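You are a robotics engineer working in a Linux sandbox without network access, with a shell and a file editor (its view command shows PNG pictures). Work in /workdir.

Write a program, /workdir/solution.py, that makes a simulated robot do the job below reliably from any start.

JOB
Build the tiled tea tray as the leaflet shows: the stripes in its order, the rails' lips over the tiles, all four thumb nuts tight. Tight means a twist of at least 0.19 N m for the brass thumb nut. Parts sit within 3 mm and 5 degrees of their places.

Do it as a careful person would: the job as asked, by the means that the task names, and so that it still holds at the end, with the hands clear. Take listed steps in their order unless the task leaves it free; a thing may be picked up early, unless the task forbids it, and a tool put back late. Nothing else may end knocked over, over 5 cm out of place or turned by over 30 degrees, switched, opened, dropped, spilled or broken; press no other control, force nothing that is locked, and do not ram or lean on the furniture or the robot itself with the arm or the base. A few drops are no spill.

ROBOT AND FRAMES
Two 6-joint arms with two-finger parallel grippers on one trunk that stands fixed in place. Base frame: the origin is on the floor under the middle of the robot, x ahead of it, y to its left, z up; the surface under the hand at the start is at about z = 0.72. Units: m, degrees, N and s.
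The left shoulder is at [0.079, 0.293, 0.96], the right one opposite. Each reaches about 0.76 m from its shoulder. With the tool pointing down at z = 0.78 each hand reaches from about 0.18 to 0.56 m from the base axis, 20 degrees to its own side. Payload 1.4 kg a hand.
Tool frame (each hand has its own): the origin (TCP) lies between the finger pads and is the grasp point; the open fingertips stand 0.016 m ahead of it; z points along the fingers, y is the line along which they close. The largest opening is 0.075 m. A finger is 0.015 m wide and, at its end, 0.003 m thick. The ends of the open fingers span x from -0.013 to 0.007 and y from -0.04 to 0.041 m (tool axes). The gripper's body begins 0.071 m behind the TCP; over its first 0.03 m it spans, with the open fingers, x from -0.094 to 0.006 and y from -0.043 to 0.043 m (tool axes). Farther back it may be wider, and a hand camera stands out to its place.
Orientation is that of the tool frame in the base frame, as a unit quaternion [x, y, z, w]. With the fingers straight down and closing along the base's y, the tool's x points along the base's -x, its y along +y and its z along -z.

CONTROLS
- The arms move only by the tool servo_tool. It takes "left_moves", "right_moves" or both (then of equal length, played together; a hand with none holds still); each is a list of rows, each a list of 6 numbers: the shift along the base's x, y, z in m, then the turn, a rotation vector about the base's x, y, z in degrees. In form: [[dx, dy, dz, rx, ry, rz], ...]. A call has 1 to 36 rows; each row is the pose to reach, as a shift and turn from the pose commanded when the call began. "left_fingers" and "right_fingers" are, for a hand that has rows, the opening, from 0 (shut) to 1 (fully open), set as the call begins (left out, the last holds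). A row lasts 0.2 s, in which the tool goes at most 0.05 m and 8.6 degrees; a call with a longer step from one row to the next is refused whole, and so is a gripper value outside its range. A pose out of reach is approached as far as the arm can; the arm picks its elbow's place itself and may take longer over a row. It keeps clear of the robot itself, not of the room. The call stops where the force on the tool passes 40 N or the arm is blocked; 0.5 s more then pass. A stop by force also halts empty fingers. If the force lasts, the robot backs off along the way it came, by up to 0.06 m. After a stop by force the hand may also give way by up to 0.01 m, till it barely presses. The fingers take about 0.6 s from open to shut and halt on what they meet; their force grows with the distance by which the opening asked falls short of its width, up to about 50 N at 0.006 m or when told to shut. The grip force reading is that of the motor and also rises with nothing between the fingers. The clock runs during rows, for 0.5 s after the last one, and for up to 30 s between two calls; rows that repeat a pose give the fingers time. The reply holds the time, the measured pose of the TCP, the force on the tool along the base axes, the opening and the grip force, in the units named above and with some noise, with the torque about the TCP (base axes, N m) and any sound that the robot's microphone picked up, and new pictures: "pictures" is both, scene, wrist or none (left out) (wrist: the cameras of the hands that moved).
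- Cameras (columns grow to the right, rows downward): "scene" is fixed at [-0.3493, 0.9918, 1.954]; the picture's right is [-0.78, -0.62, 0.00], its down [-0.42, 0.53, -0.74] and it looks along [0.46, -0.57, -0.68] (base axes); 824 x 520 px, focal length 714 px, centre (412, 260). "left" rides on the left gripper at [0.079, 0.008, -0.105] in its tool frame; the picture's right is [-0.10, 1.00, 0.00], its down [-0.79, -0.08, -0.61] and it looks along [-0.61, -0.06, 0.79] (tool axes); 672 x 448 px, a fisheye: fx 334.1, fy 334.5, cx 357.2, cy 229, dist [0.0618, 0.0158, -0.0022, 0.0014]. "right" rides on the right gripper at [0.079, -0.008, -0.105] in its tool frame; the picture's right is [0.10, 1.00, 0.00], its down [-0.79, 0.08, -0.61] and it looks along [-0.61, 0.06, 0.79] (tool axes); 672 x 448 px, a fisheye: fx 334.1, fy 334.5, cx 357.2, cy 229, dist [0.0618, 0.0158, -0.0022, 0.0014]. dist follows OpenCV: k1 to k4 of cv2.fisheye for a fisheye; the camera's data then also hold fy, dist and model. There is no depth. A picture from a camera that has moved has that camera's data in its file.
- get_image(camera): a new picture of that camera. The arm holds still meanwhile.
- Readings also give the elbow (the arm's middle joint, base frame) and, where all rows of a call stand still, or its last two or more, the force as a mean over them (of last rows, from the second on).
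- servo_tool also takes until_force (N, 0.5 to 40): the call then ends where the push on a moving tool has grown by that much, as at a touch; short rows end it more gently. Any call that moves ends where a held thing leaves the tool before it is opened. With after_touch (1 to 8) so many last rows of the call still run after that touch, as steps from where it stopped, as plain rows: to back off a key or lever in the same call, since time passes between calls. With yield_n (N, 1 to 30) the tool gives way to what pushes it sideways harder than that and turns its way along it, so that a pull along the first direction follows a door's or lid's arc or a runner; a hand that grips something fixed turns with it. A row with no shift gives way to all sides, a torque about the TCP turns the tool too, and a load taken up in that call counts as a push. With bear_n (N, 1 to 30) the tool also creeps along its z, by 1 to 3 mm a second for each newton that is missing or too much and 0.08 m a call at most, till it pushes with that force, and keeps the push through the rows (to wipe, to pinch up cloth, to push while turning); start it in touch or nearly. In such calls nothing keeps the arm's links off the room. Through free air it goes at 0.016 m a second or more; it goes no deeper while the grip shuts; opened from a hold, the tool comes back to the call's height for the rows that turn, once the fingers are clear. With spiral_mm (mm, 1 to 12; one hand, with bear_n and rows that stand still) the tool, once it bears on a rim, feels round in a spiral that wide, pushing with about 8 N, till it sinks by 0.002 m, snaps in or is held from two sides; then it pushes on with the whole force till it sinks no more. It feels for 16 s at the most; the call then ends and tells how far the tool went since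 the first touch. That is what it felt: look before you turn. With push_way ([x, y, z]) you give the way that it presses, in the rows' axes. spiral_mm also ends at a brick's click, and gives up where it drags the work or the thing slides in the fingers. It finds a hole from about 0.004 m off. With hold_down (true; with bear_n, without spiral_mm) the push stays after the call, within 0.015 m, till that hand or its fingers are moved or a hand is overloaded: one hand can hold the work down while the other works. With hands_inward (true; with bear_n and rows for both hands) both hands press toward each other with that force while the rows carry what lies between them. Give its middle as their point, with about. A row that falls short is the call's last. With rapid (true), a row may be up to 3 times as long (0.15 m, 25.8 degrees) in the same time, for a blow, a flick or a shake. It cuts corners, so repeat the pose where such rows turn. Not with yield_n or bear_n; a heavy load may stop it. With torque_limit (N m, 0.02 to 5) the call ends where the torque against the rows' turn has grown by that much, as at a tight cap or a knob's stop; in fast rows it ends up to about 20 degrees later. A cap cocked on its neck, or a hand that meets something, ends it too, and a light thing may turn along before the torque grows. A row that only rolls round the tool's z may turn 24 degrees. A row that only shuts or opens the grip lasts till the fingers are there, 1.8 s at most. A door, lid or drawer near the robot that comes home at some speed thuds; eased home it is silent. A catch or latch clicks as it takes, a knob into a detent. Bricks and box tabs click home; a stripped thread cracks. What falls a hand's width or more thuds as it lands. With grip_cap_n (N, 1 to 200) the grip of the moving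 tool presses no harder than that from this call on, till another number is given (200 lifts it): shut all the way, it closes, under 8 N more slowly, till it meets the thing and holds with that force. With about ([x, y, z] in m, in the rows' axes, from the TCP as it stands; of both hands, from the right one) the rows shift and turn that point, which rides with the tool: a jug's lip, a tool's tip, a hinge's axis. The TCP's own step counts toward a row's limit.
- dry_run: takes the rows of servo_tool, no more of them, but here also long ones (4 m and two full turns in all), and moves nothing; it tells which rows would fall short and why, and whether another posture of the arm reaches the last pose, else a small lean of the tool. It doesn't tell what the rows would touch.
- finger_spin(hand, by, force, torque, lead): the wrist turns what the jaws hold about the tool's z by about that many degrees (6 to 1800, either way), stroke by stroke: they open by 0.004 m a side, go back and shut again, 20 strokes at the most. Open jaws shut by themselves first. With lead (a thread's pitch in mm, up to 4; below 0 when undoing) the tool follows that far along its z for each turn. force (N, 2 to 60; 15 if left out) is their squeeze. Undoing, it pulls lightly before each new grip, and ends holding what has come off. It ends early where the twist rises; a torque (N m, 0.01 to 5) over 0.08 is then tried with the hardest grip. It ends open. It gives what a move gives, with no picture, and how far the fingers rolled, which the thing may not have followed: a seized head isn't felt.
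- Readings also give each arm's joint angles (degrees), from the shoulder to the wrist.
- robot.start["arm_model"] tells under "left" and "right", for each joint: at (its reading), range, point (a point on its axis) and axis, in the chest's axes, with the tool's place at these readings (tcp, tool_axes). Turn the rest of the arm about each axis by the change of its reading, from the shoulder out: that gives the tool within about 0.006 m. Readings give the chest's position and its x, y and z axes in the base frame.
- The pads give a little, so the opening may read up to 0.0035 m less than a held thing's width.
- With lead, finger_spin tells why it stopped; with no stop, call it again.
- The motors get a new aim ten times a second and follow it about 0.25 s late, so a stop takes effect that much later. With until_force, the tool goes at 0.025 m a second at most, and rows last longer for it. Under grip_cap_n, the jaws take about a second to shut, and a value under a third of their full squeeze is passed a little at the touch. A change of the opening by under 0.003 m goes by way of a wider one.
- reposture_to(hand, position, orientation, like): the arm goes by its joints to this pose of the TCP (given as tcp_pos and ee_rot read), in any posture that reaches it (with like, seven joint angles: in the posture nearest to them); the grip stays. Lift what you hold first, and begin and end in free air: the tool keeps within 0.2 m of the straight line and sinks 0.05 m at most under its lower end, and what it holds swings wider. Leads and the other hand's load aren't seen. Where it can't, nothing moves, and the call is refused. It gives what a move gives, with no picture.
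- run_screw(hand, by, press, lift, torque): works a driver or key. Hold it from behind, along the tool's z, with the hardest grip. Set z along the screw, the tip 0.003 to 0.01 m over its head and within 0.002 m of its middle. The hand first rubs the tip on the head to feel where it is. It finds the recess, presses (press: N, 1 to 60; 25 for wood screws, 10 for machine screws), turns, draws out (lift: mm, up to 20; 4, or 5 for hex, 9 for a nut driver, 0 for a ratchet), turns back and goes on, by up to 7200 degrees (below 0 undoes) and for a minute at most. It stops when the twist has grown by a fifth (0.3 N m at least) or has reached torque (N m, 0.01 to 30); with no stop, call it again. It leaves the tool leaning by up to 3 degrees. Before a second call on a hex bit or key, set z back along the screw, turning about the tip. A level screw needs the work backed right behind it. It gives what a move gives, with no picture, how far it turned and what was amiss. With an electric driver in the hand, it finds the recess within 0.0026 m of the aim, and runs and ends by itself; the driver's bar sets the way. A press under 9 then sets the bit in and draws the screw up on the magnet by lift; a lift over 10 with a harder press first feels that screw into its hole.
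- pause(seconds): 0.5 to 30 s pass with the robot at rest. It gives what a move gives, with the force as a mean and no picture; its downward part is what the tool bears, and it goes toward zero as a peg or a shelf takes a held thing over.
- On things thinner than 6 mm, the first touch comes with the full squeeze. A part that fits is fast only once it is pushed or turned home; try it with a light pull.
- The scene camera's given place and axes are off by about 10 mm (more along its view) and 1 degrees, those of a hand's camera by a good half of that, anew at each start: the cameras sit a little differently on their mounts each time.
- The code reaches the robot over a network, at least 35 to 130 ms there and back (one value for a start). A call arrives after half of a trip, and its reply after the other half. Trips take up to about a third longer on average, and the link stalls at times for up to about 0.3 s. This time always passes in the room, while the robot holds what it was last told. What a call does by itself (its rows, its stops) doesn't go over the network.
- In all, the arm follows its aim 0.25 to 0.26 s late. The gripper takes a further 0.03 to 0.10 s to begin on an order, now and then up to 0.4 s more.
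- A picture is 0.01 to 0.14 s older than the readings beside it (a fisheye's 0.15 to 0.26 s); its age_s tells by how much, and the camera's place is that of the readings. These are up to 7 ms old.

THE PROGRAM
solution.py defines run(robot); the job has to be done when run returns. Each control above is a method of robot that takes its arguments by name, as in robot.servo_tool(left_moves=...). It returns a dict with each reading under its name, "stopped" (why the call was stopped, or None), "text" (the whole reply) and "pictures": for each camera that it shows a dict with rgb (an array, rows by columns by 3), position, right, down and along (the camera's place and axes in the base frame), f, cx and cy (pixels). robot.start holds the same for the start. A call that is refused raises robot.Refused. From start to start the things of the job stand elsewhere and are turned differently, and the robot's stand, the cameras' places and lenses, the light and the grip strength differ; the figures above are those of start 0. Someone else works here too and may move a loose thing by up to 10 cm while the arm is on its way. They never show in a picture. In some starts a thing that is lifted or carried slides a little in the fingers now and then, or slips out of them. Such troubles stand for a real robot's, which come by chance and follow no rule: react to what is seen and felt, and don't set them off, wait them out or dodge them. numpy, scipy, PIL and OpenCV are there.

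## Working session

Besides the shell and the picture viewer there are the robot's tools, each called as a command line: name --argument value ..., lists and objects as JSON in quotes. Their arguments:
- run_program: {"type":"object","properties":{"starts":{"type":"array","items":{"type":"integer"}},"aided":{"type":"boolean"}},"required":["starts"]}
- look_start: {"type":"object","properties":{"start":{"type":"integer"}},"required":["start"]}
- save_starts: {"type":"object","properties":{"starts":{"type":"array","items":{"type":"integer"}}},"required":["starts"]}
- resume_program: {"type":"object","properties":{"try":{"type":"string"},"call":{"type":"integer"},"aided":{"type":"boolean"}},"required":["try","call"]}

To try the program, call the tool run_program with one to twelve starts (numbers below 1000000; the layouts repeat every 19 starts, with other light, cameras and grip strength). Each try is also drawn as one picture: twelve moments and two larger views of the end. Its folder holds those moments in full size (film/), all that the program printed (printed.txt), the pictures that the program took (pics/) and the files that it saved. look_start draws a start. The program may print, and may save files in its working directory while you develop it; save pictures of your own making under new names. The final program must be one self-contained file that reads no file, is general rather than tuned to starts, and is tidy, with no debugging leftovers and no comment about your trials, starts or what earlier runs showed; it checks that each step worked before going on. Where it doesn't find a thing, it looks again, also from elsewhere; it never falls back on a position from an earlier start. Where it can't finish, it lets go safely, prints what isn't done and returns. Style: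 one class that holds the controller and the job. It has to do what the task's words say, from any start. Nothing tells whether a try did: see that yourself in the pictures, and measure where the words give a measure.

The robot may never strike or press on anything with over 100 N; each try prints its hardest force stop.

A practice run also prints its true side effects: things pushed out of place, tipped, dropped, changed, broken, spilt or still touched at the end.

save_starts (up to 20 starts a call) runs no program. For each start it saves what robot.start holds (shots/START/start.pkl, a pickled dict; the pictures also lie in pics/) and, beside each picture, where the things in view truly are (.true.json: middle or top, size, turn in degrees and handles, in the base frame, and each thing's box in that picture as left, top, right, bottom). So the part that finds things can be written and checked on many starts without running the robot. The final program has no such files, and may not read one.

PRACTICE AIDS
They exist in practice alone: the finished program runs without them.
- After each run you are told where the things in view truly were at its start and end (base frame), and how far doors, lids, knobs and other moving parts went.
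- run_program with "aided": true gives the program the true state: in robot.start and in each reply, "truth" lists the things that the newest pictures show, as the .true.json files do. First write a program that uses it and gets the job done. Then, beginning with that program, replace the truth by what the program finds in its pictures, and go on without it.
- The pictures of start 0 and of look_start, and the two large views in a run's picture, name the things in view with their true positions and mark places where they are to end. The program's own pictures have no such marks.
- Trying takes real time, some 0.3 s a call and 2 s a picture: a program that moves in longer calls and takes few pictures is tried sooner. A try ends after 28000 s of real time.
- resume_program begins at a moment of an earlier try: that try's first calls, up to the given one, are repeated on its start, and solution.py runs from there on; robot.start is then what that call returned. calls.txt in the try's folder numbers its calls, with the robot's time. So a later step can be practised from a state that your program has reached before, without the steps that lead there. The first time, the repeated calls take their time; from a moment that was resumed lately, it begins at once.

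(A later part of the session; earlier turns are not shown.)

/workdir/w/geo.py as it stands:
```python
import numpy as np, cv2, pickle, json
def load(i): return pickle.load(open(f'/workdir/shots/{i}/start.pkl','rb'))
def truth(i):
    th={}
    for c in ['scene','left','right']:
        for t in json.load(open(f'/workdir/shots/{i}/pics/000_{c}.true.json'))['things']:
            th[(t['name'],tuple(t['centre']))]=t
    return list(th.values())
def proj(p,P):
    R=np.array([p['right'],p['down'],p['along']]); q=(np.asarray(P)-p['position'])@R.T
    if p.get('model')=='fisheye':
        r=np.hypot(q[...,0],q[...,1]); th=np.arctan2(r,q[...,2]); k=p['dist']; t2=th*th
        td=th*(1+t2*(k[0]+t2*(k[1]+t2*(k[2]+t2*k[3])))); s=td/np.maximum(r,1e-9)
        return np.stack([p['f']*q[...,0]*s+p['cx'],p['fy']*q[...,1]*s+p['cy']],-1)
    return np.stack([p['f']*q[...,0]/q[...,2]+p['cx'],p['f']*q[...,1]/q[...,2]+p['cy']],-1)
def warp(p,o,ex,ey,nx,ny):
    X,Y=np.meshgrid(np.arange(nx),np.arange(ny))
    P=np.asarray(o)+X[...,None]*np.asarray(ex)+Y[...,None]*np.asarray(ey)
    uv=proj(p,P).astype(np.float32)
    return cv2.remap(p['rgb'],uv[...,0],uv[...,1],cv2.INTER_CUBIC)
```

```bash
cd /workdir && cat src/f_controller.py src/z_dev.py build.py w/lib.py w/x1.py w/s5.py
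```

```text
class TrayBuilder:
    """The controller of both arms, and the job.  A step that goes wrong raises RuntimeError."""

    def __init__(self, robot):
        self.robot, self.arms, self.workers = robot, {}, []
        self.board, self.parts, self.mats, self.clutter = None, [], [], []
        for side, way in zip(SIDES, (1, -1)):
            picture = robot.start['pictures'][side]
            arm = Record(side=side, way=way, foot=rigid((0.06, 0.3 * way, robot.start['chest position'][2])),
                         errors=np.zeros(len(ARM_ERRORS)), fix=np.eye(4), wood=wood_colour(picture),
                         held=None, grip=None, parked=False)
            self.take_readings(arm, robot.start)
            arm.command, arm.mount = arm.read, inverse(arm.read) @ camera_pose(picture)
            self.arms[side] = arm

    # ------------------------------------------------------------ moving

    def take_readings(self, arm, reply):
        arm.read = quaternion_pose(reply[f'{arm.side}_tcp_pos'], reply[f'{arm.side}_ee_rot'])
        arm.gap, arm.force = reply[f'{arm.side}_finger_gap'], np.array(reply[f'{arm.side}_force'])

    def tool(self, arm):
        """Where the tool truly is."""
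        return arm.fix @ true_tool(arm.foot, arm.errors, arm.read)

    def reading_for(self, arm, tool):
        return arm.foot @ forward(joints_for(arm.foot, arm.errors, inverse(arm.fix) @ tool)[0])

    def room(self, arm, tools):
        """How far the joints stay from their limits at these tool poses."""
        return np.minimum(*map(joint_room, joints_for(arm.foot, arm.errors, tools)))

    def servo(self, arm, commands, gap=None, picture=False, may_stop=False, **options):
        """Plays commanded poses, in as many calls as they need."""
        if gap is not None:
            options[f'{arm.side}_fingers'] = float(np.clip(gap / 0.075, 0, 1))
        while commands:
            steps = [difference(pose, arm.command) for pose in commands[:36]]
            count = next((i for i, step in enumerate(steps) if norm(step[3:]) > 150 * DEG), len(steps))
            options[f'{arm.side}_moves'] = [(step / np.repeat([1, DEG], 3)).tolist() for step in steps[:count]]
            if picture and count == len(commands):
                options['pictures'] = 'wrist'
            reply = self.robot.servo_tool(**options)
            self.take_readings(arm, reply)
            arm.command, commands = commands[count - 1], commands[count:]
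            if reply['stopped'] or 'out of reach' in reply['text']:
                arm.command = arm.read
            dbg_servo(self, arm, reply)  #dbg
            if reply['stopped']:
                if may_stop:
                    break
                raise RuntimeError(f'the {arm.side} hand was stopped')
        return reply

    def move(self, arm, *goals, pace=1.0, rest=1, **options):
        """Takes the tool through true poses, resting so many rows at the last."""
        commands, to_foot = [arm.command], inverse(arm.foot)
        for goal in goals:
            rows = path_between(to_foot @ commands[-1], to_foot @ self.reading_for(arm, goal), pace)
            commands += [arm.foot @ row for row in rows + rows[-1:]]
        arm.parked = arm.parked and not goals
        commands = commands[1:-1] + commands[-1:] * rest
        return self.servo(arm, commands, **options)

    def settle(self, arm, goal, tolerance=0.4 * MM, lever=0.07, tries=4):
        """Works against the joints' friction till the readings show the goal."""
        wanted = self.reading_for(arm, goal)
        for _ in range(tries):
            step = difference(wanted, arm.read)
            if norm(step[:2]) + lever * abs(step[5]) < tolerance and abs(step[2]) < 1.5 * tolerance:
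                return
            self.servo(arm, [nudged(arm.command, np.clip(step, -0.01, 0.01) if norm(step[3:]) < 0.02 else step * 0.5)] * 2)

    def safe_height(self, arm):
        """The height of the TCP at which the hand and its load pass over everything."""
        tops = [apply(thing.pose, thing.boxes[:, 1])[:, 2].max() for thing in self.things() if thing is not arm.held]
        return max(tops, default=TABLE + 0.1) + TIP + (0.028 if arm.held else 0.02)

    def lifted(self, arm, pose, height):
        """The pose raised to that height, and drawn in as far as the arm needs for it."""
        pose = rigid(max(height - pose[2, 3], 0) * UP) @ pose
        inward = unit(np.r_[arm.foot[:2, 3] - pose[:2, 3], 0])
        options = np.array([rigid(inward * distance) @ pose for distance in np.arange(0, 0.15, 0.005)])
        return options[np.argmax(self.room(arm, options) > -2 * DEG)]

    def travel(self, arm, goal, **options):
        """Goes up, across and down to the goal, with the other arm out of the way."""
        for other in self.arms.values():
            if other is not arm:
                self.park(other)
        here, height = self.tool(arm), self.safe_height(arm)
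        if norm(difference(goal, here)[:2]) > 0.08:
            arm.fix = np.eye(4)
            here = self.tool(arm)
        return self.move(arm, self.lifted(arm, here, height), self.lifted(arm, goal, height), goal, **options)

    def park(self, arm):
        if not arm.parked:
            azimuth, height = arm.way * 42 * DEG, TABLE + 0.23
            place = arm.foot[:3, 3] + 0.27 * about(2, azimuth)[:3, 0]
            here = self.tool(arm)
            self.move(arm, self.lifted(arm, here, self.safe_height(arm)),
                      tool_pose((*(arm.foot[:2, 3] + (0.27, 0)), height), 0, 10 * DEG),
                      tool_pose((*place[:2], height), azimuth, 10 * DEG))
            arm.parked = True

    def distance(self, arm, pose):
        return norm(pose[:2, 3] - arm.foot[:2, 3])

    def things(self):
        return [self.board, *self.parts] if self.board else []

    # ------------------------------------------------------------ surveying

    def viewpoint(self, arm, target, yaw, tilt, distance):
        """A tool pose from which the camera sees the target, turned by yaw from the arm's heading."""
        outward = unit(np.r_[target[:2] - arm.foot[:2, 3], 0])
        for back in np.r_[np.arange(0, 0.3, 0.01), -np.arange(0, 0.3, 0.01)]:
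            pose = tool_pose((0, 0, 0), np.arctan2(outward[1], outward[0]) + yaw, tilt)
            sight = pose[:3, :3] @ (-np.sin(17 * DEG), 0, np.cos(17 * DEG))
            pose[:3, 3] = target - distance * sight - pose[:3, :3] @ arm.mount[:3, 3] - back * outward
            pose[2, 3] = max(pose[2, 3], self.safe_height(arm) + 0.02)
            if self.room(arm, pose) > (3 if arm.errors.any() else 9) * DEG and norm(pose[:2, 3] - arm.foot[:2, 3]) > 0.17:
                return pose
        return None

    def view_of(self, arm, reply):
        tool = self.tool(arm)
        view = make_view(reply['pictures'][arm.side], tool @ arm.mount, arm.wood)
        mask_hand(view, tool, arm.gap)
        return view

    def sight_board(self):
        """Finds the board roughly: in the first pictures, else in new ones from other places."""
        pictures = self.robot.start['pictures']
        views = [make_view(pictures['scene'], camera_pose(pictures['scene']), wood_colour(pictures['scene']))]
        views += [self.view_of(arm, self.robot.start) for arm in self.arms.values()]
        for side, y in (('right', -0.1), ('left', 0.1), ('right', -0.4), ('left', 0.4), (None, None)):
            pose = find_board(views, flat_pose(0.42, 0, 0, 0), (0.33, 0.75))
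            if pose is not None:
                self.board = make_part('board', pose=pose)
                return
            if side:
                arm = self.arms[side]
                goal = self.viewpoint(arm, np.array([0.42, y, TABLE]), 0, 10 * DEG, 0.34)
                views = [self.view_of(arm, self.travel(arm, goal, rest=3, picture=True))]
        raise RuntimeError('the board is not to be seen')

    def photograph(self, arm, targets, gap):
        """Pictures of (place on the board's plane, yaw, tilt, distance), each with its readings."""
        shots = []
        for place, yaw, tilt, distance in targets:
            goal = self.viewpoint(arm, apply(self.board.pose, (*place, 0)), yaw * DEG, tilt * DEG, distance)
            if goal is not None:
                reply = self.travel(arm, goal, rest=3, gap=gap, picture=True)
                shots.append(Record(arm=arm, read=arm.read, gap=arm.gap, picture=reply['pictures'][arm.side]))
        return shots

    def develop(self, shot):
        arm = shot.arm
        tool = true_tool(arm.foot, arm.errors, shot.read)
        view = make_view(shot.picture, tool @ arm.mount, arm.wood)
        mask_hand(view, tool, shot.gap)
        return view

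    def calibrate(self, arm, sightings):
        """Measures where the arm's camera sits and how its readings err, on pictures of the board."""
        shots = self.photograph(arm, [((0, 0), arm.way * yaw, tilt, distance) for yaw, tilt, distance in (
            (0, 10, 0.34), (50, 15, 0.31), (90, 8, 0.28), (20, 32, 0.31), (-10, 3, 0.25), (-45, 12, 0.29),
            (-85, 25, 0.29))], 0.075)
        arm.wood = np.median([wood_colour(shot.picture) for shot in shots], 0)
        mean = dict(shots[0].picture, rgb=np.mean([shot.picture['rgb'] for shot in shots], 0, np.float32))
        arm.mount, share = fit_mount(make_view(mean, arm.mount, arm.wood), np.mean([shot.gap for shot in shots]))
        dbg('mount', arm.side, share)  #dbg
        waiting = shots
        for spread in (1.0, 0.3, 1.5):
            for shot in waiting:
                view = self.develop(shot)
                shot.weight, clear = lock_on_board(view, self.board, spread * freedom_of(25, 25, 25, 4, 4, 4))
                dbg('lock', arm.side, clear)  #dbg
                if clear > 0.6:
                    shot.on_board = inverse(self.board.pose) @ view.pose
                    sightings.append(shot)
                    self.fit_errors(sightings)
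            waiting = [shot for shot in waiting if not hasattr(shot, 'on_board')]
        return len(shots) - len(waiting) >= 4 and share > 0.5

    def fit_errors(self, sightings):
        """Fits both arms' errors and the board's place to the cameras' poses as seen on the board."""
        size, origin = len(ARM_ERRORS), self.board.pose
        scatter = np.diag(np.repeat([0.6 * MM, 0.15 * DEG], 3) ** 2)
        whiten = [np.linalg.cholesky(np.linalg.inv(np.linalg.inv(shot.weight) + scatter)).T for shot in sightings]

        def misfit(x, shots):
            board = nudged(origin, np.r_[x[-3:-1], 0, 0, 0, x[-1]])
            errors = dict(zip(SIDES, (x[:size], x[size:-3])))
            return np.array([difference(board @ shot.on_board, true_tool(
                shot.arm.foot, errors[shot.arm.side], shot.read) @ shot.arm.mount) for shot in shots])

        x = np.r_[self.arms['left'].errors, self.arms['right'].errors, 0, 0, 0]
        spread = np.r_[ARM_ERRORS, ARM_ERRORS, 0.05, 0.05, 0.2]
        for _ in range(2):
            misfits, information, pull = misfit(x, sightings), np.diag(spread ** -2), -x / spread ** 2
            for shot, matrix, base in zip(sightings, whiten, misfits):
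                first = size * SIDES.index(shot.arm.side)
                rows = np.zeros((6, len(x)))
                for k in [*range(first, first + size), -3, -2, -1]:
                    rows[:, k] = matrix @ (base - misfit(x + 1e-5 * np.eye(len(x))[k], [shot])[0]) / 1e-5
                trust = 1 / np.sqrt(1 + (norm(matrix @ base) / 5) ** 2)
                information += trust * rows.T @ rows
                pull += trust * rows.T @ matrix @ base
            x = x + np.linalg.solve(information, pull)
        self.arms['left'].errors, self.arms['right'].errors = x[:size], x[size:-3]
        self.board.pose = nudged(origin, np.r_[x[-3:-1], 0, 0, 0, x[-1]])
        dbg_fit(misfit(x, sightings))  #dbg

    def survey(self):
        """Calibrates the arms on the board, then finds the mats and the kit's parts around it."""
        self.sight_board()
        self.workers = [arm for arm in self.arms.values() if self.distance(arm, self.board.pose) < 0.68]
        sightings, shots = [], []
        for arm in reversed(self.workers):
            if not self.calibrate(arm, sightings) and not self.calibrate(arm, sightings):
                raise RuntimeError(f'the {arm.side} camera does not make out the board')
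            for side in (-arm.way,) if len(self.workers) > 1 else (1, -1):
                shots += self.photograph(arm, [((side * u, v), side * yaw, 12, 0.29) for u, v, yaw in (
                    (0.10, 0.22, -25), (0.30, 0.20, 30), (0.40, 0.08, -30), (0.36, -0.06, 20), (0.27, -0.08, -20))], 0)
        dbg_save(self, 'shots', sightings, shots)  #dbg
        self.take_stock(sightings, shots)

    def take_stock(self, sightings, shots):
        """Finds the mats and the parts in the survey's pictures, and refines the calibration on them."""
        shots, board = sightings + shots, self.board
        views = [self.develop(shot) for shot in shots]
        for _ in range(2):
            plan = plan_view(views, board.pose @ rigid((0, 0.11, 0)), (0.64, 0.31))
            self.mats = find_mats(plan)
            self.parts += find_parts(views, plan, self.missing(), self.things(), self.mats)
            for part in self.parts:
                fit_loose(best_views(views, part.pose[:3, 3]), part, [board, *self.mats], [], 1.5, 5)
            weights = align_views(views, board, self.parts)
        self.clutter = find_clutter(plan, board, self.things() + self.mats)
        for shot, view, weight in zip(shots, views, weights):
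            shot.on_board, shot.weight = inverse(board.pose) @ view.pose, weight
        to_board = inverse(board.pose)
        self.fit_errors(shots)
        for thing in self.parts + self.mats + self.clutter:
            thing.pose = board.pose @ to_board @ thing.pose
        dbg('stock', len(self.parts), 'missing', self.missing())  #dbg
        return views, plan  #dbg

    def missing(self):
        names = list(KIT)
        for part in self.parts:
            names.remove((part.kind, part.colour))
        return names


# ---- development harness
import pickle as _pk, time as _tm, os as _os, traceback as _tb
np.set_printoptions(suppress=True, precision=1, linewidth=200)
_S = Record(calls=0, t=0.0, log=None, live=False, truth=None, wall=_tm.time())
RESUME = None
MAIN = None


def _fmt(a):
    if isinstance(a, (float, np.floating)): return '%.2f' % a
    if isinstance(a, np.ndarray) and a.dtype.kind == 'f': return '[' + ' '.join('%.1f' % v for v in a.ravel()) + ']'
    return str(a)


def dbg(*a):
    line = '%4d %6.1f ' % (_S.calls, _S.t) + ' '.join(_fmt(x) for x in a)
    if _S.live: _S.log.write(line + '\n'); _S.log.flush()
    elif _S.log: print(line)


def mmdeg(step): return np.asarray(step) / np.repeat([MM, DEG], 3)
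def name_of(p): return p.kind + '-' + p.colour if getattr(p, 'colour', None) else p.kind
def where(p): return np.r_[p[:3, 3] * 1000, yaw_of(p) / DEG]


def dbg_servo(self, arm, reply):
    dbg('   .', arm.side[0], where(arm.read @ DOWN), 'lag', mmdeg(difference(arm.read, arm.command)), 'F', arm.force, 'gap %.1f' % (arm.gap * 1000),
        reply['stopped'] or '', 'OOR' if 'out of reach' in reply['text'] else '', 'PIC' if reply.get('pictures') else '',
        [l for l in reply['text'].split('\n') if 'sound' in l.lower() or 'hear' in l.lower()] or '')


def dbg_fit(m): dbg('fit rms', len(m), np.sqrt((mmdeg(m) ** 2).mean(0)) * 10, '(x0.1)')


def dbg_save(self, name, *extra):
    if _S.live:
        _os.makedirs('st', exist_ok=True)
        state = {k: v for k, v in vars(self).items() if k != 'robot'}
        _pk.dump((_S.calls, state, extra), open('st/%04d_%s.pkl' % (_S.calls, name), 'wb'))


class _Spy:
    def __init__(self, robot):
        self.r, self.start, self.Refused = robot, robot.start, robot.Refused
        self.f = open('replies.pkl', 'wb')
        self.keep('start', {}, robot.start)

    def keep(self, name, k, r):
        slim = dict(r)
        slim['pictures'] = {c: dict(p, rgb=cv2.imencode('.png', np.asarray(p['rgb']), [cv2.IMWRITE_PNG_COMPRESSION, 1])[1]) for c, p in (r.get('pictures') or {}).items()}
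        _pk.dump((_S.calls, name, k, slim), self.f); self.f.flush()
        _S.t = r.get('t', _S.t)
        if r.get('truth'): _S.truth = r['truth']

    def __getattr__(self, name):
        def call(**k):
            r = getattr(self.r, name)(**k)
            _S.calls += 1
            self.keep(name, k, r)
            return r
        return call


def run(robot):
    _S.live, _S.log, _S.wall = True, open('log.txt', 'w'), _tm.time()
    cv2.setNumThreads(1)
    if RESUME:
        _S.calls, state, _ = _pk.load(open(RESUME, 'rb'))
        b = TrayBuilder.__new__(TrayBuilder)
        vars(b).update(state)
        b.robot = _Spy(robot)
    else:
        b = TrayBuilder(_Spy(robot))
    try:
        (MAIN or TrayBuilder.build)(b)
    except Exception:
        dbg(_tb.format_exc()); print(_tb.format_exc()[-600:])
    dbg_save(b, 'end')
    print('calls', _S.calls, 't', _S.t, 'wall', round(_tm.time() - _S.wall), 'cpu', round(_tm.process_time()))
import sys,glob,re
final='--final' in sys.argv
s=''.join(open(f).read() for f in sorted(glob.glob('/workdir/src/[a-y]_*.py')))
if final:
    s=''.join(l for l in s.splitlines(True) if not l.rstrip().endswith('#dbg'))
    assert 'dbg' not in s
else:
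    s+=open('/workdir/src/z_dev.py').read()
    for a in sys.argv[1:]:
        if a.endswith('.py'): s+='\n'+open(a).read()
        else: s+='\n'+a+'\n'
compile(s,'solution.py','exec')
open('/workdir/solution.py','w').write(s); print(len(s.splitlines()),'lines')
import sys,glob,pickle,json,time,os
sys.path.insert(0,'/workdir/w')
for _f in sorted(glob.glob('/workdir/src/[a-z]_*.py')): exec(compile(open(_f).read(),_f,'exec'))
from mont import mont
from geo import load, truth
np.set_printoptions(suppress=True,precision=2,linewidth=190)
def show_rgb(view,gain=150):
    return (255*np.clip(balanced(view,view.image)[...,::-1]*np.array([.72,1,1.18])*gain/255,0,1)**.75).astype(np.uint8)
def draw(view,parts,scale=1,others=(),gain=150,mask=True):
    im=show_rgb(view,gain)
    if mask:
        cs,_=cv2.findContours(view.clear,cv2.RETR_LIST,cv2.CHAIN_APPROX_NONE); cv2.drawContours(im,cs,-1,(255,120,0),1)
    im=cv2.resize(im,None,fx=scale,fy=scale,interpolation=cv2.INTER_CUBIC)
    for p in parts:
        e=measure(view,p,[q for q in (*parts,*others) if q is not p],3)
        if e is None: continue
        w,_=agreement(e,1.3)
        for u,k in zip(project(view,e.points),w):
            cv2.circle(im,tuple(np.round(((u+.5)*scale-.5)*16).astype(int).tolist()),int(14+5*scale),(0,255,0) if k>.35 else (0,0,255),-1,cv2.LINE_AA,4)
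    return im
def plan_rgb(plan,gain=150):
    c=plan.colour; g=c[...,0]; b=(c[...,2]+g)  # log channels
    M=np.array([[0, 1, 0], [1, -1.7, 0.7], [0, -1, 1]])
    rgb=np.exp(c@np.linalg.inv(M).T)*plan.seen[...,None]
    return np.ascontiguousarray((255*np.clip(rgb[...,::-1]*np.array([.72,1,1.18])*gain/255,0,1)**.75).astype(np.uint8).transpose(1,0,2)[::-1])
def tpose(t):
    "true pose of a truth entry as a part"
    n=t['name']; c=t['centre']; a=t['yaw']*DEG; z=t['foot_top_z'][0]
    if 'board' in n: return make_part('board',pose=flat_pose(c[0],c[1],z,a))
    if 'tile' in n: return make_part('tile',n.split()[1],flat_pose(c[0],c[1],c[2]-.005,a+np.pi/2))
    if 'rail' in n: return make_part('rail',pose=flat_pose(c[0],c[1],z,a)@rigid((0,-.0025,0)))
    if 'bar' in n: return make_part('bar',pose=flat_pose(c[0],c[1],z,a+np.pi/2))
def rundir(r): return r if '/' in r else '/workdir/runs/'+r
def replies(r,want=None):
    "call number -> (name, args, reply); pictures decoded only for the wanted calls"
    out={}; f=open(rundir(r)+'/replies.pkl','rb')
    while True:
        try: n,name,k,rep=pickle.load(f)
        except (EOFError,pickle.UnpicklingError): break
        if want is not None and n not in want: rep['pictures']={}
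        for p in rep['pictures'].values(): p['rgb']=cv2.imdecode(p['rgb'],1)
        out[n]=(name,k,rep)
    return out
def state(path):
    n,st,extra=pickle.load(open(path,'rb'))
    b=TrayBuilder.__new__(TrayBuilder); vars(b).update(st); _S.calls=n
    return b,extra
def states(r,name): return sorted(glob.glob(rundir(r)+'/st/*_%s.pkl'%name))
def MAIN(b):
    b.survey()
    L, R = b.arms['left'], b.arms['right']
    if len(b.workers) > 1:
        # portrait of the right hand from the left camera
        b.park(L); R.parked = False
        b.move(R, tool_pose((0.36, -0.14, 0.86), 0), gap=0.03); R.parked = True
        r = b.move(L, tool_pose((0.36, 0.10, 0.98), -90 * DEG, 32 * DEG), rest=3, picture=True, gap=0)
        b.move(R, tool_pose((0.36, -0.14, 0.86), 90 * DEG)); r = b.move(L, rest=2, picture=True)
from lib import *
ims=[]; out={}
for a in sys.argv[1:]:
    s=int(a.split('start')[-1]) if 'start' in a else int(a)
    b,(sight,shots)=state(states(a if 'start' in a else '005_start%d'%s,'shots')[0])
    for arm in b.arms.values(): arm.errors=np.r_[arm.errors,0,0][:22]
    b.board=make_part('board',pose=b.board.pose); b.clutter=[]
    t0=time.time(); o=b.board.pose@rigid((0,.11,0))
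    views,plan=b.take_stock(sight,shots); parts=b.parts; out[s]=b
    T=[tpose(t) for t in truth(s%19)]; tb=[t for t in T if t.kind=='board'][0]
    M=b.board.pose@inverse(tb.pose); back=o@rigid((0,-.11,0))@inverse(b.board.pose)
    print('==',s,len(parts),b.missing(),'time %.1f'%(time.time()-t0),mmdeg(difference(tb.pose,b.board.pose)))
    im=cv2.resize(plan_rgb(plan),None,fx=1.4,fy=1.4)
    inv=inverse(o)@back
    def px(P): q=apply(inv,P); return np.c_[(q[:,0]+.64)/.002+.5,(.31-q[:,1])/.002-.5]*1.4
    for p in parts:
        t=min(T,key=lambda t:norm((M@t.pose)[:3,3]-p.pose[:3,3])); d=mmdeg(difference(M@t.pose,p.pose))
        ok=name_of(t)==name_of(p) and norm(d[:2])<5
        if not ok and p.kind not in('nut','bar') or p.merit<.55 or p.pose[2,2]<.999 or ok and abs(d[2])>1: print('  ',name_of(p),'%.2f'%p.merit,d[:3] if ok else where(p.pose),'tilt %.1f'%(np.arccos(p.pose[2,2])/DEG))
        cv2.polylines(im,[px(apply(p.pose,np.c_[rectangle(*p.size[:2]/2),np.zeros(4)])).round().astype(np.int32)],True,(0,255,0) if ok else (255,0,255),1)
    for m in b.mats+b.clutter:
      for lo,hi in m.boxes: cv2.polylines(im,[px(apply(m.pose,np.array([(lo[0],lo[1],0),(hi[0],lo[1],0),(hi[0],hi[1],0),(lo[0],hi[1],0)]))).round().astype(np.int32)],True,(255,255,0),1)
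    ims.append(im)
    pickle.dump(vars(b),open('w/world%d.pkl'%(s%19),'wb'))
cv2.imwrite('w/a.png',mont(ims,2))
```

View /workdir/start0/pics/000_scene.png

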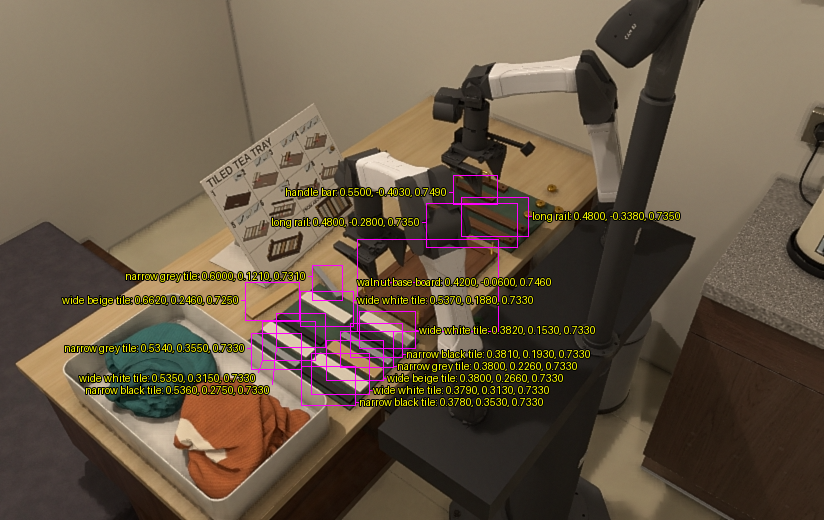

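View /workdir/w/a.png

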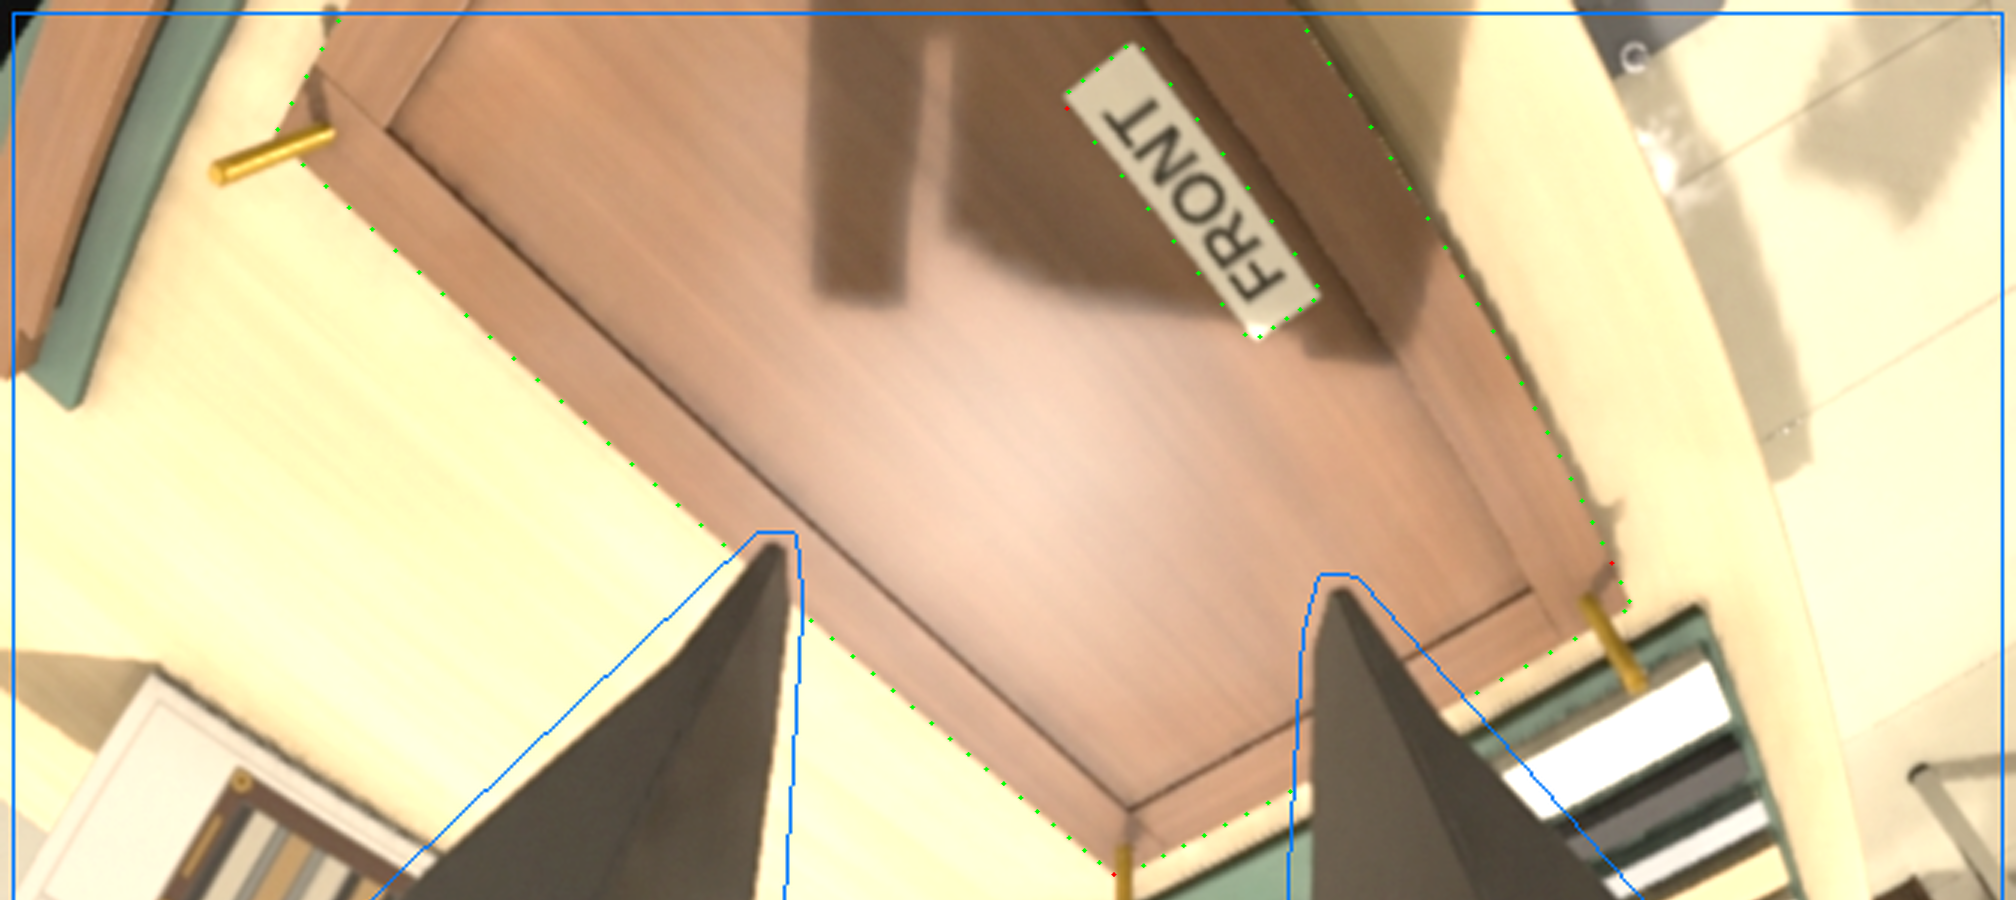

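```bash
cd /workdir && cat w/lay.py; ls w runs; python - <<'E'
import sys; sys.path.insert(0,'w')
from geo import truth
for t in truth(0): print(t)
E
```

```text
from lib import *
ims=[]
for i in range(19):
    im=np.full((330,480,3),255,np.uint8)
    def px(p): return (int(240-p[1]*330),int(320-p[0]*330))
    for s in (1,-1):
        for r,c in((.535,(0,160,0)),(.62,(0,160,255)),(.73,(0,0,255))): cv2.circle(im,px((.06,.3*s)),int(r*330),c,1)
    for t in truth(i):
        p=tpose(t)
        if p is None: continue
        c=apply(p.pose,np.c_[rectangle(*p.size[:2]/2),np.zeros(4)])
        col={'white':(200,200,200),'beige':(90,170,220),'grey':(150,120,120),'black':(0,0,0)}.get(p.colour,(40,70,130))
        cv2.polylines(im,[np.array([px(q) for q in c])],True,col,2 if p.kind=='tile' else 1)
    cv2.putText(im,str(i),(5,20),0,.7,(0,0,0),2)
    ims.append(im[30:270])
    cv2.putText(ims[-1],str(i),(5,20),0,.7,(0,0,0),2)
cv2.imwrite('w/a.png',mont(ims,4))
runs:
002_start7
003_start0
004_start0
004_start13
004_start6
004_start7
005_start19
005_start20
005_start24
005_start31
005_start34
005_start36

w:
V.pkl
V2.pkl
V3.pkl
a.png
b.png
ba.py
ba2.py
ba3.py
cal.py
cal2.py
col.py
fing.pkl
fing.py
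fing2.py
fit0.py
geo.py
kin.py
lay.py
layouts.txt
lib.py
m0.png
m1.png
m2.png
mont.py
ov.py
reach.py
reg.pkl
s1.py
s10.py
s11.py
s12.py
s13.py
s2.py
s3.py
s4.py
s5.py
s6.py
s7.py
s8.py
s9.py
show.py
sv.pkl
t1.py
t2.py
t3.py
t4.py
t5.py
t6.py
t7.py
world0.pkl
world1.pkl
world12.pkl
world15.pkl
world17.pkl
world5.pkl
x1.py
{'name': 'walnut base board', 'centre': [0.42, -0.06, 0.746], 'size': [0.33, 0.188, 0.052], 'yaw': -90.0, 'tilt': 0, 'foot_top_z': [0.72, 0.772], 'box': [320, 61, 627, 256]}
{'name': 'wide white tile', 'centre': [0.537, 0.188, 0.733], 'size': [0.03, 0.14, 0.01], 'yaw': -89.0, 'tilt': 0, 'foot_top_z': [0.728, 0.738], 'box': [561, 217, 619, 290]}
{'name': 'narrow grey tile', 'centre': [0.6, 0.121, 0.731], 'size': [0.016, 0.14, 0.01], 'yaw': -112.0, 'tilt': 10, 'foot_top_z': [0.72, 0.742], 'box': [518, 250, 574, 298]}
{'name': 'wide white tile', 'centre': [0.535, 0.315, 0.733], 'size': [0.03, 0.14, 0.01], 'yaw': -89.0, 'tilt': 0, 'foot_top_z': [0.728, 0.738], 'box': [615, 225, 672, 291]}
{'name': 'narrow black tile', 'centre': [0.536, 0.275, 0.733], 'size': [0.016, 0.14, 0.01], 'yaw': -89.0, 'tilt': 0, 'foot_top_z': [0.728, 0.738], 'box': [602, 223, 654, 290]}
{'name': 'wide beige tile', 'centre': [0.662, 0.246, 0.725], 'size': [0.03, 0.14, 0.01], 'yaw': -5.0, 'tilt': 0, 'foot_top_z': [0.72, 0.73], 'box': [542, 291, 608, 319]}
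{'name': 'narrow black tile', 'centre': [0.381, 0.193, 0.733], 'size': [0.016, 0.14, 0.01], 'yaw': -89.0, 'tilt': 0, 'foot_top_z': [0.728, 0.738], 'box': [607, 111, 678, 215]}
{'name': 'wide white tile', 'centre': [0.382, 0.153, 0.733], 'size': [0.03, 0.14, 0.01], 'yaw': -89.0, 'tilt': 0, 'foot_top_z': [0.728, 0.738], 'box': [583, 103, 661, 213]}
{'name': 'narrow grey tile', 'centre': [0.534, 0.355, 0.733], 'size': [0.016, 0.14, 0.01], 'yaw': -89.0, 'tilt': 0, 'foot_top_z': [0.728, 0.738], 'box': [633, 228, 683, 291]}
{'name': 'wide beige tile', 'centre': [0.38, 0.266, 0.733], 'size': [0.03, 0.14, 0.01], 'yaw': -89.0, 'tilt': 0, 'foot_top_z': [0.728, 0.738], 'box': [638, 121, 711, 221]}
{'name': 'narrow grey tile', 'centre': [0.38, 0.226, 0.733], 'size': [0.016, 0.14, 0.01], 'yaw': -89.0, 'tilt': 0, 'foot_top_z': [0.728, 0.738], 'box': [623, 116, 692, 218]}
{'name': 'wide white tile', 'centre': [0.379, 0.313, 0.733], 'size': [0.03, 0.14, 0.01], 'yaw': -89.0, 'tilt': 0, 'foot_top_z': [0.728, 0.738], 'box': [657, 128, 728, 223]}
{'name': 'narrow black tile', 'centre': [0.378, 0.353, 0.733], 'size': [0.016, 0.14, 0.01], 'yaw': -89.0, 'tilt': 0, 'foot_top_z': [0.728, 0.738], 'box': [675, 134, 739, 224]}
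{'name': 'long rail', 'centre': [0.48, -0.28, 0.735], 'size': [0.33, 0.028, 0.014], 'yaw': 0.0, 'tilt': 0, 'foot_top_z': [0.728, 0.742], 'box': [251, 44, 295, 288]}
{'name': 'handle bar', 'centre': [0.55, -0.403, 0.749], 'size': [0.023, 0.188, 0.041], 'yaw': -90.0, 'tilt': 0, 'foot_top_z': [0.728, 0.769], 'box': [169, 162, 213, 277]}
{'name': 'long rail', 'centre': [0.48, -0.338, 0.735], 'size': [0.33, 0.028, 0.014], 'yaw': 0.0, 'tilt': 0, 'foot_top_z': [0.728, 0.742], 'box': [190, 41, 255, 252]}
```

```bash
cd /workdir && python w/lay.py
```

```text
(no output)
```

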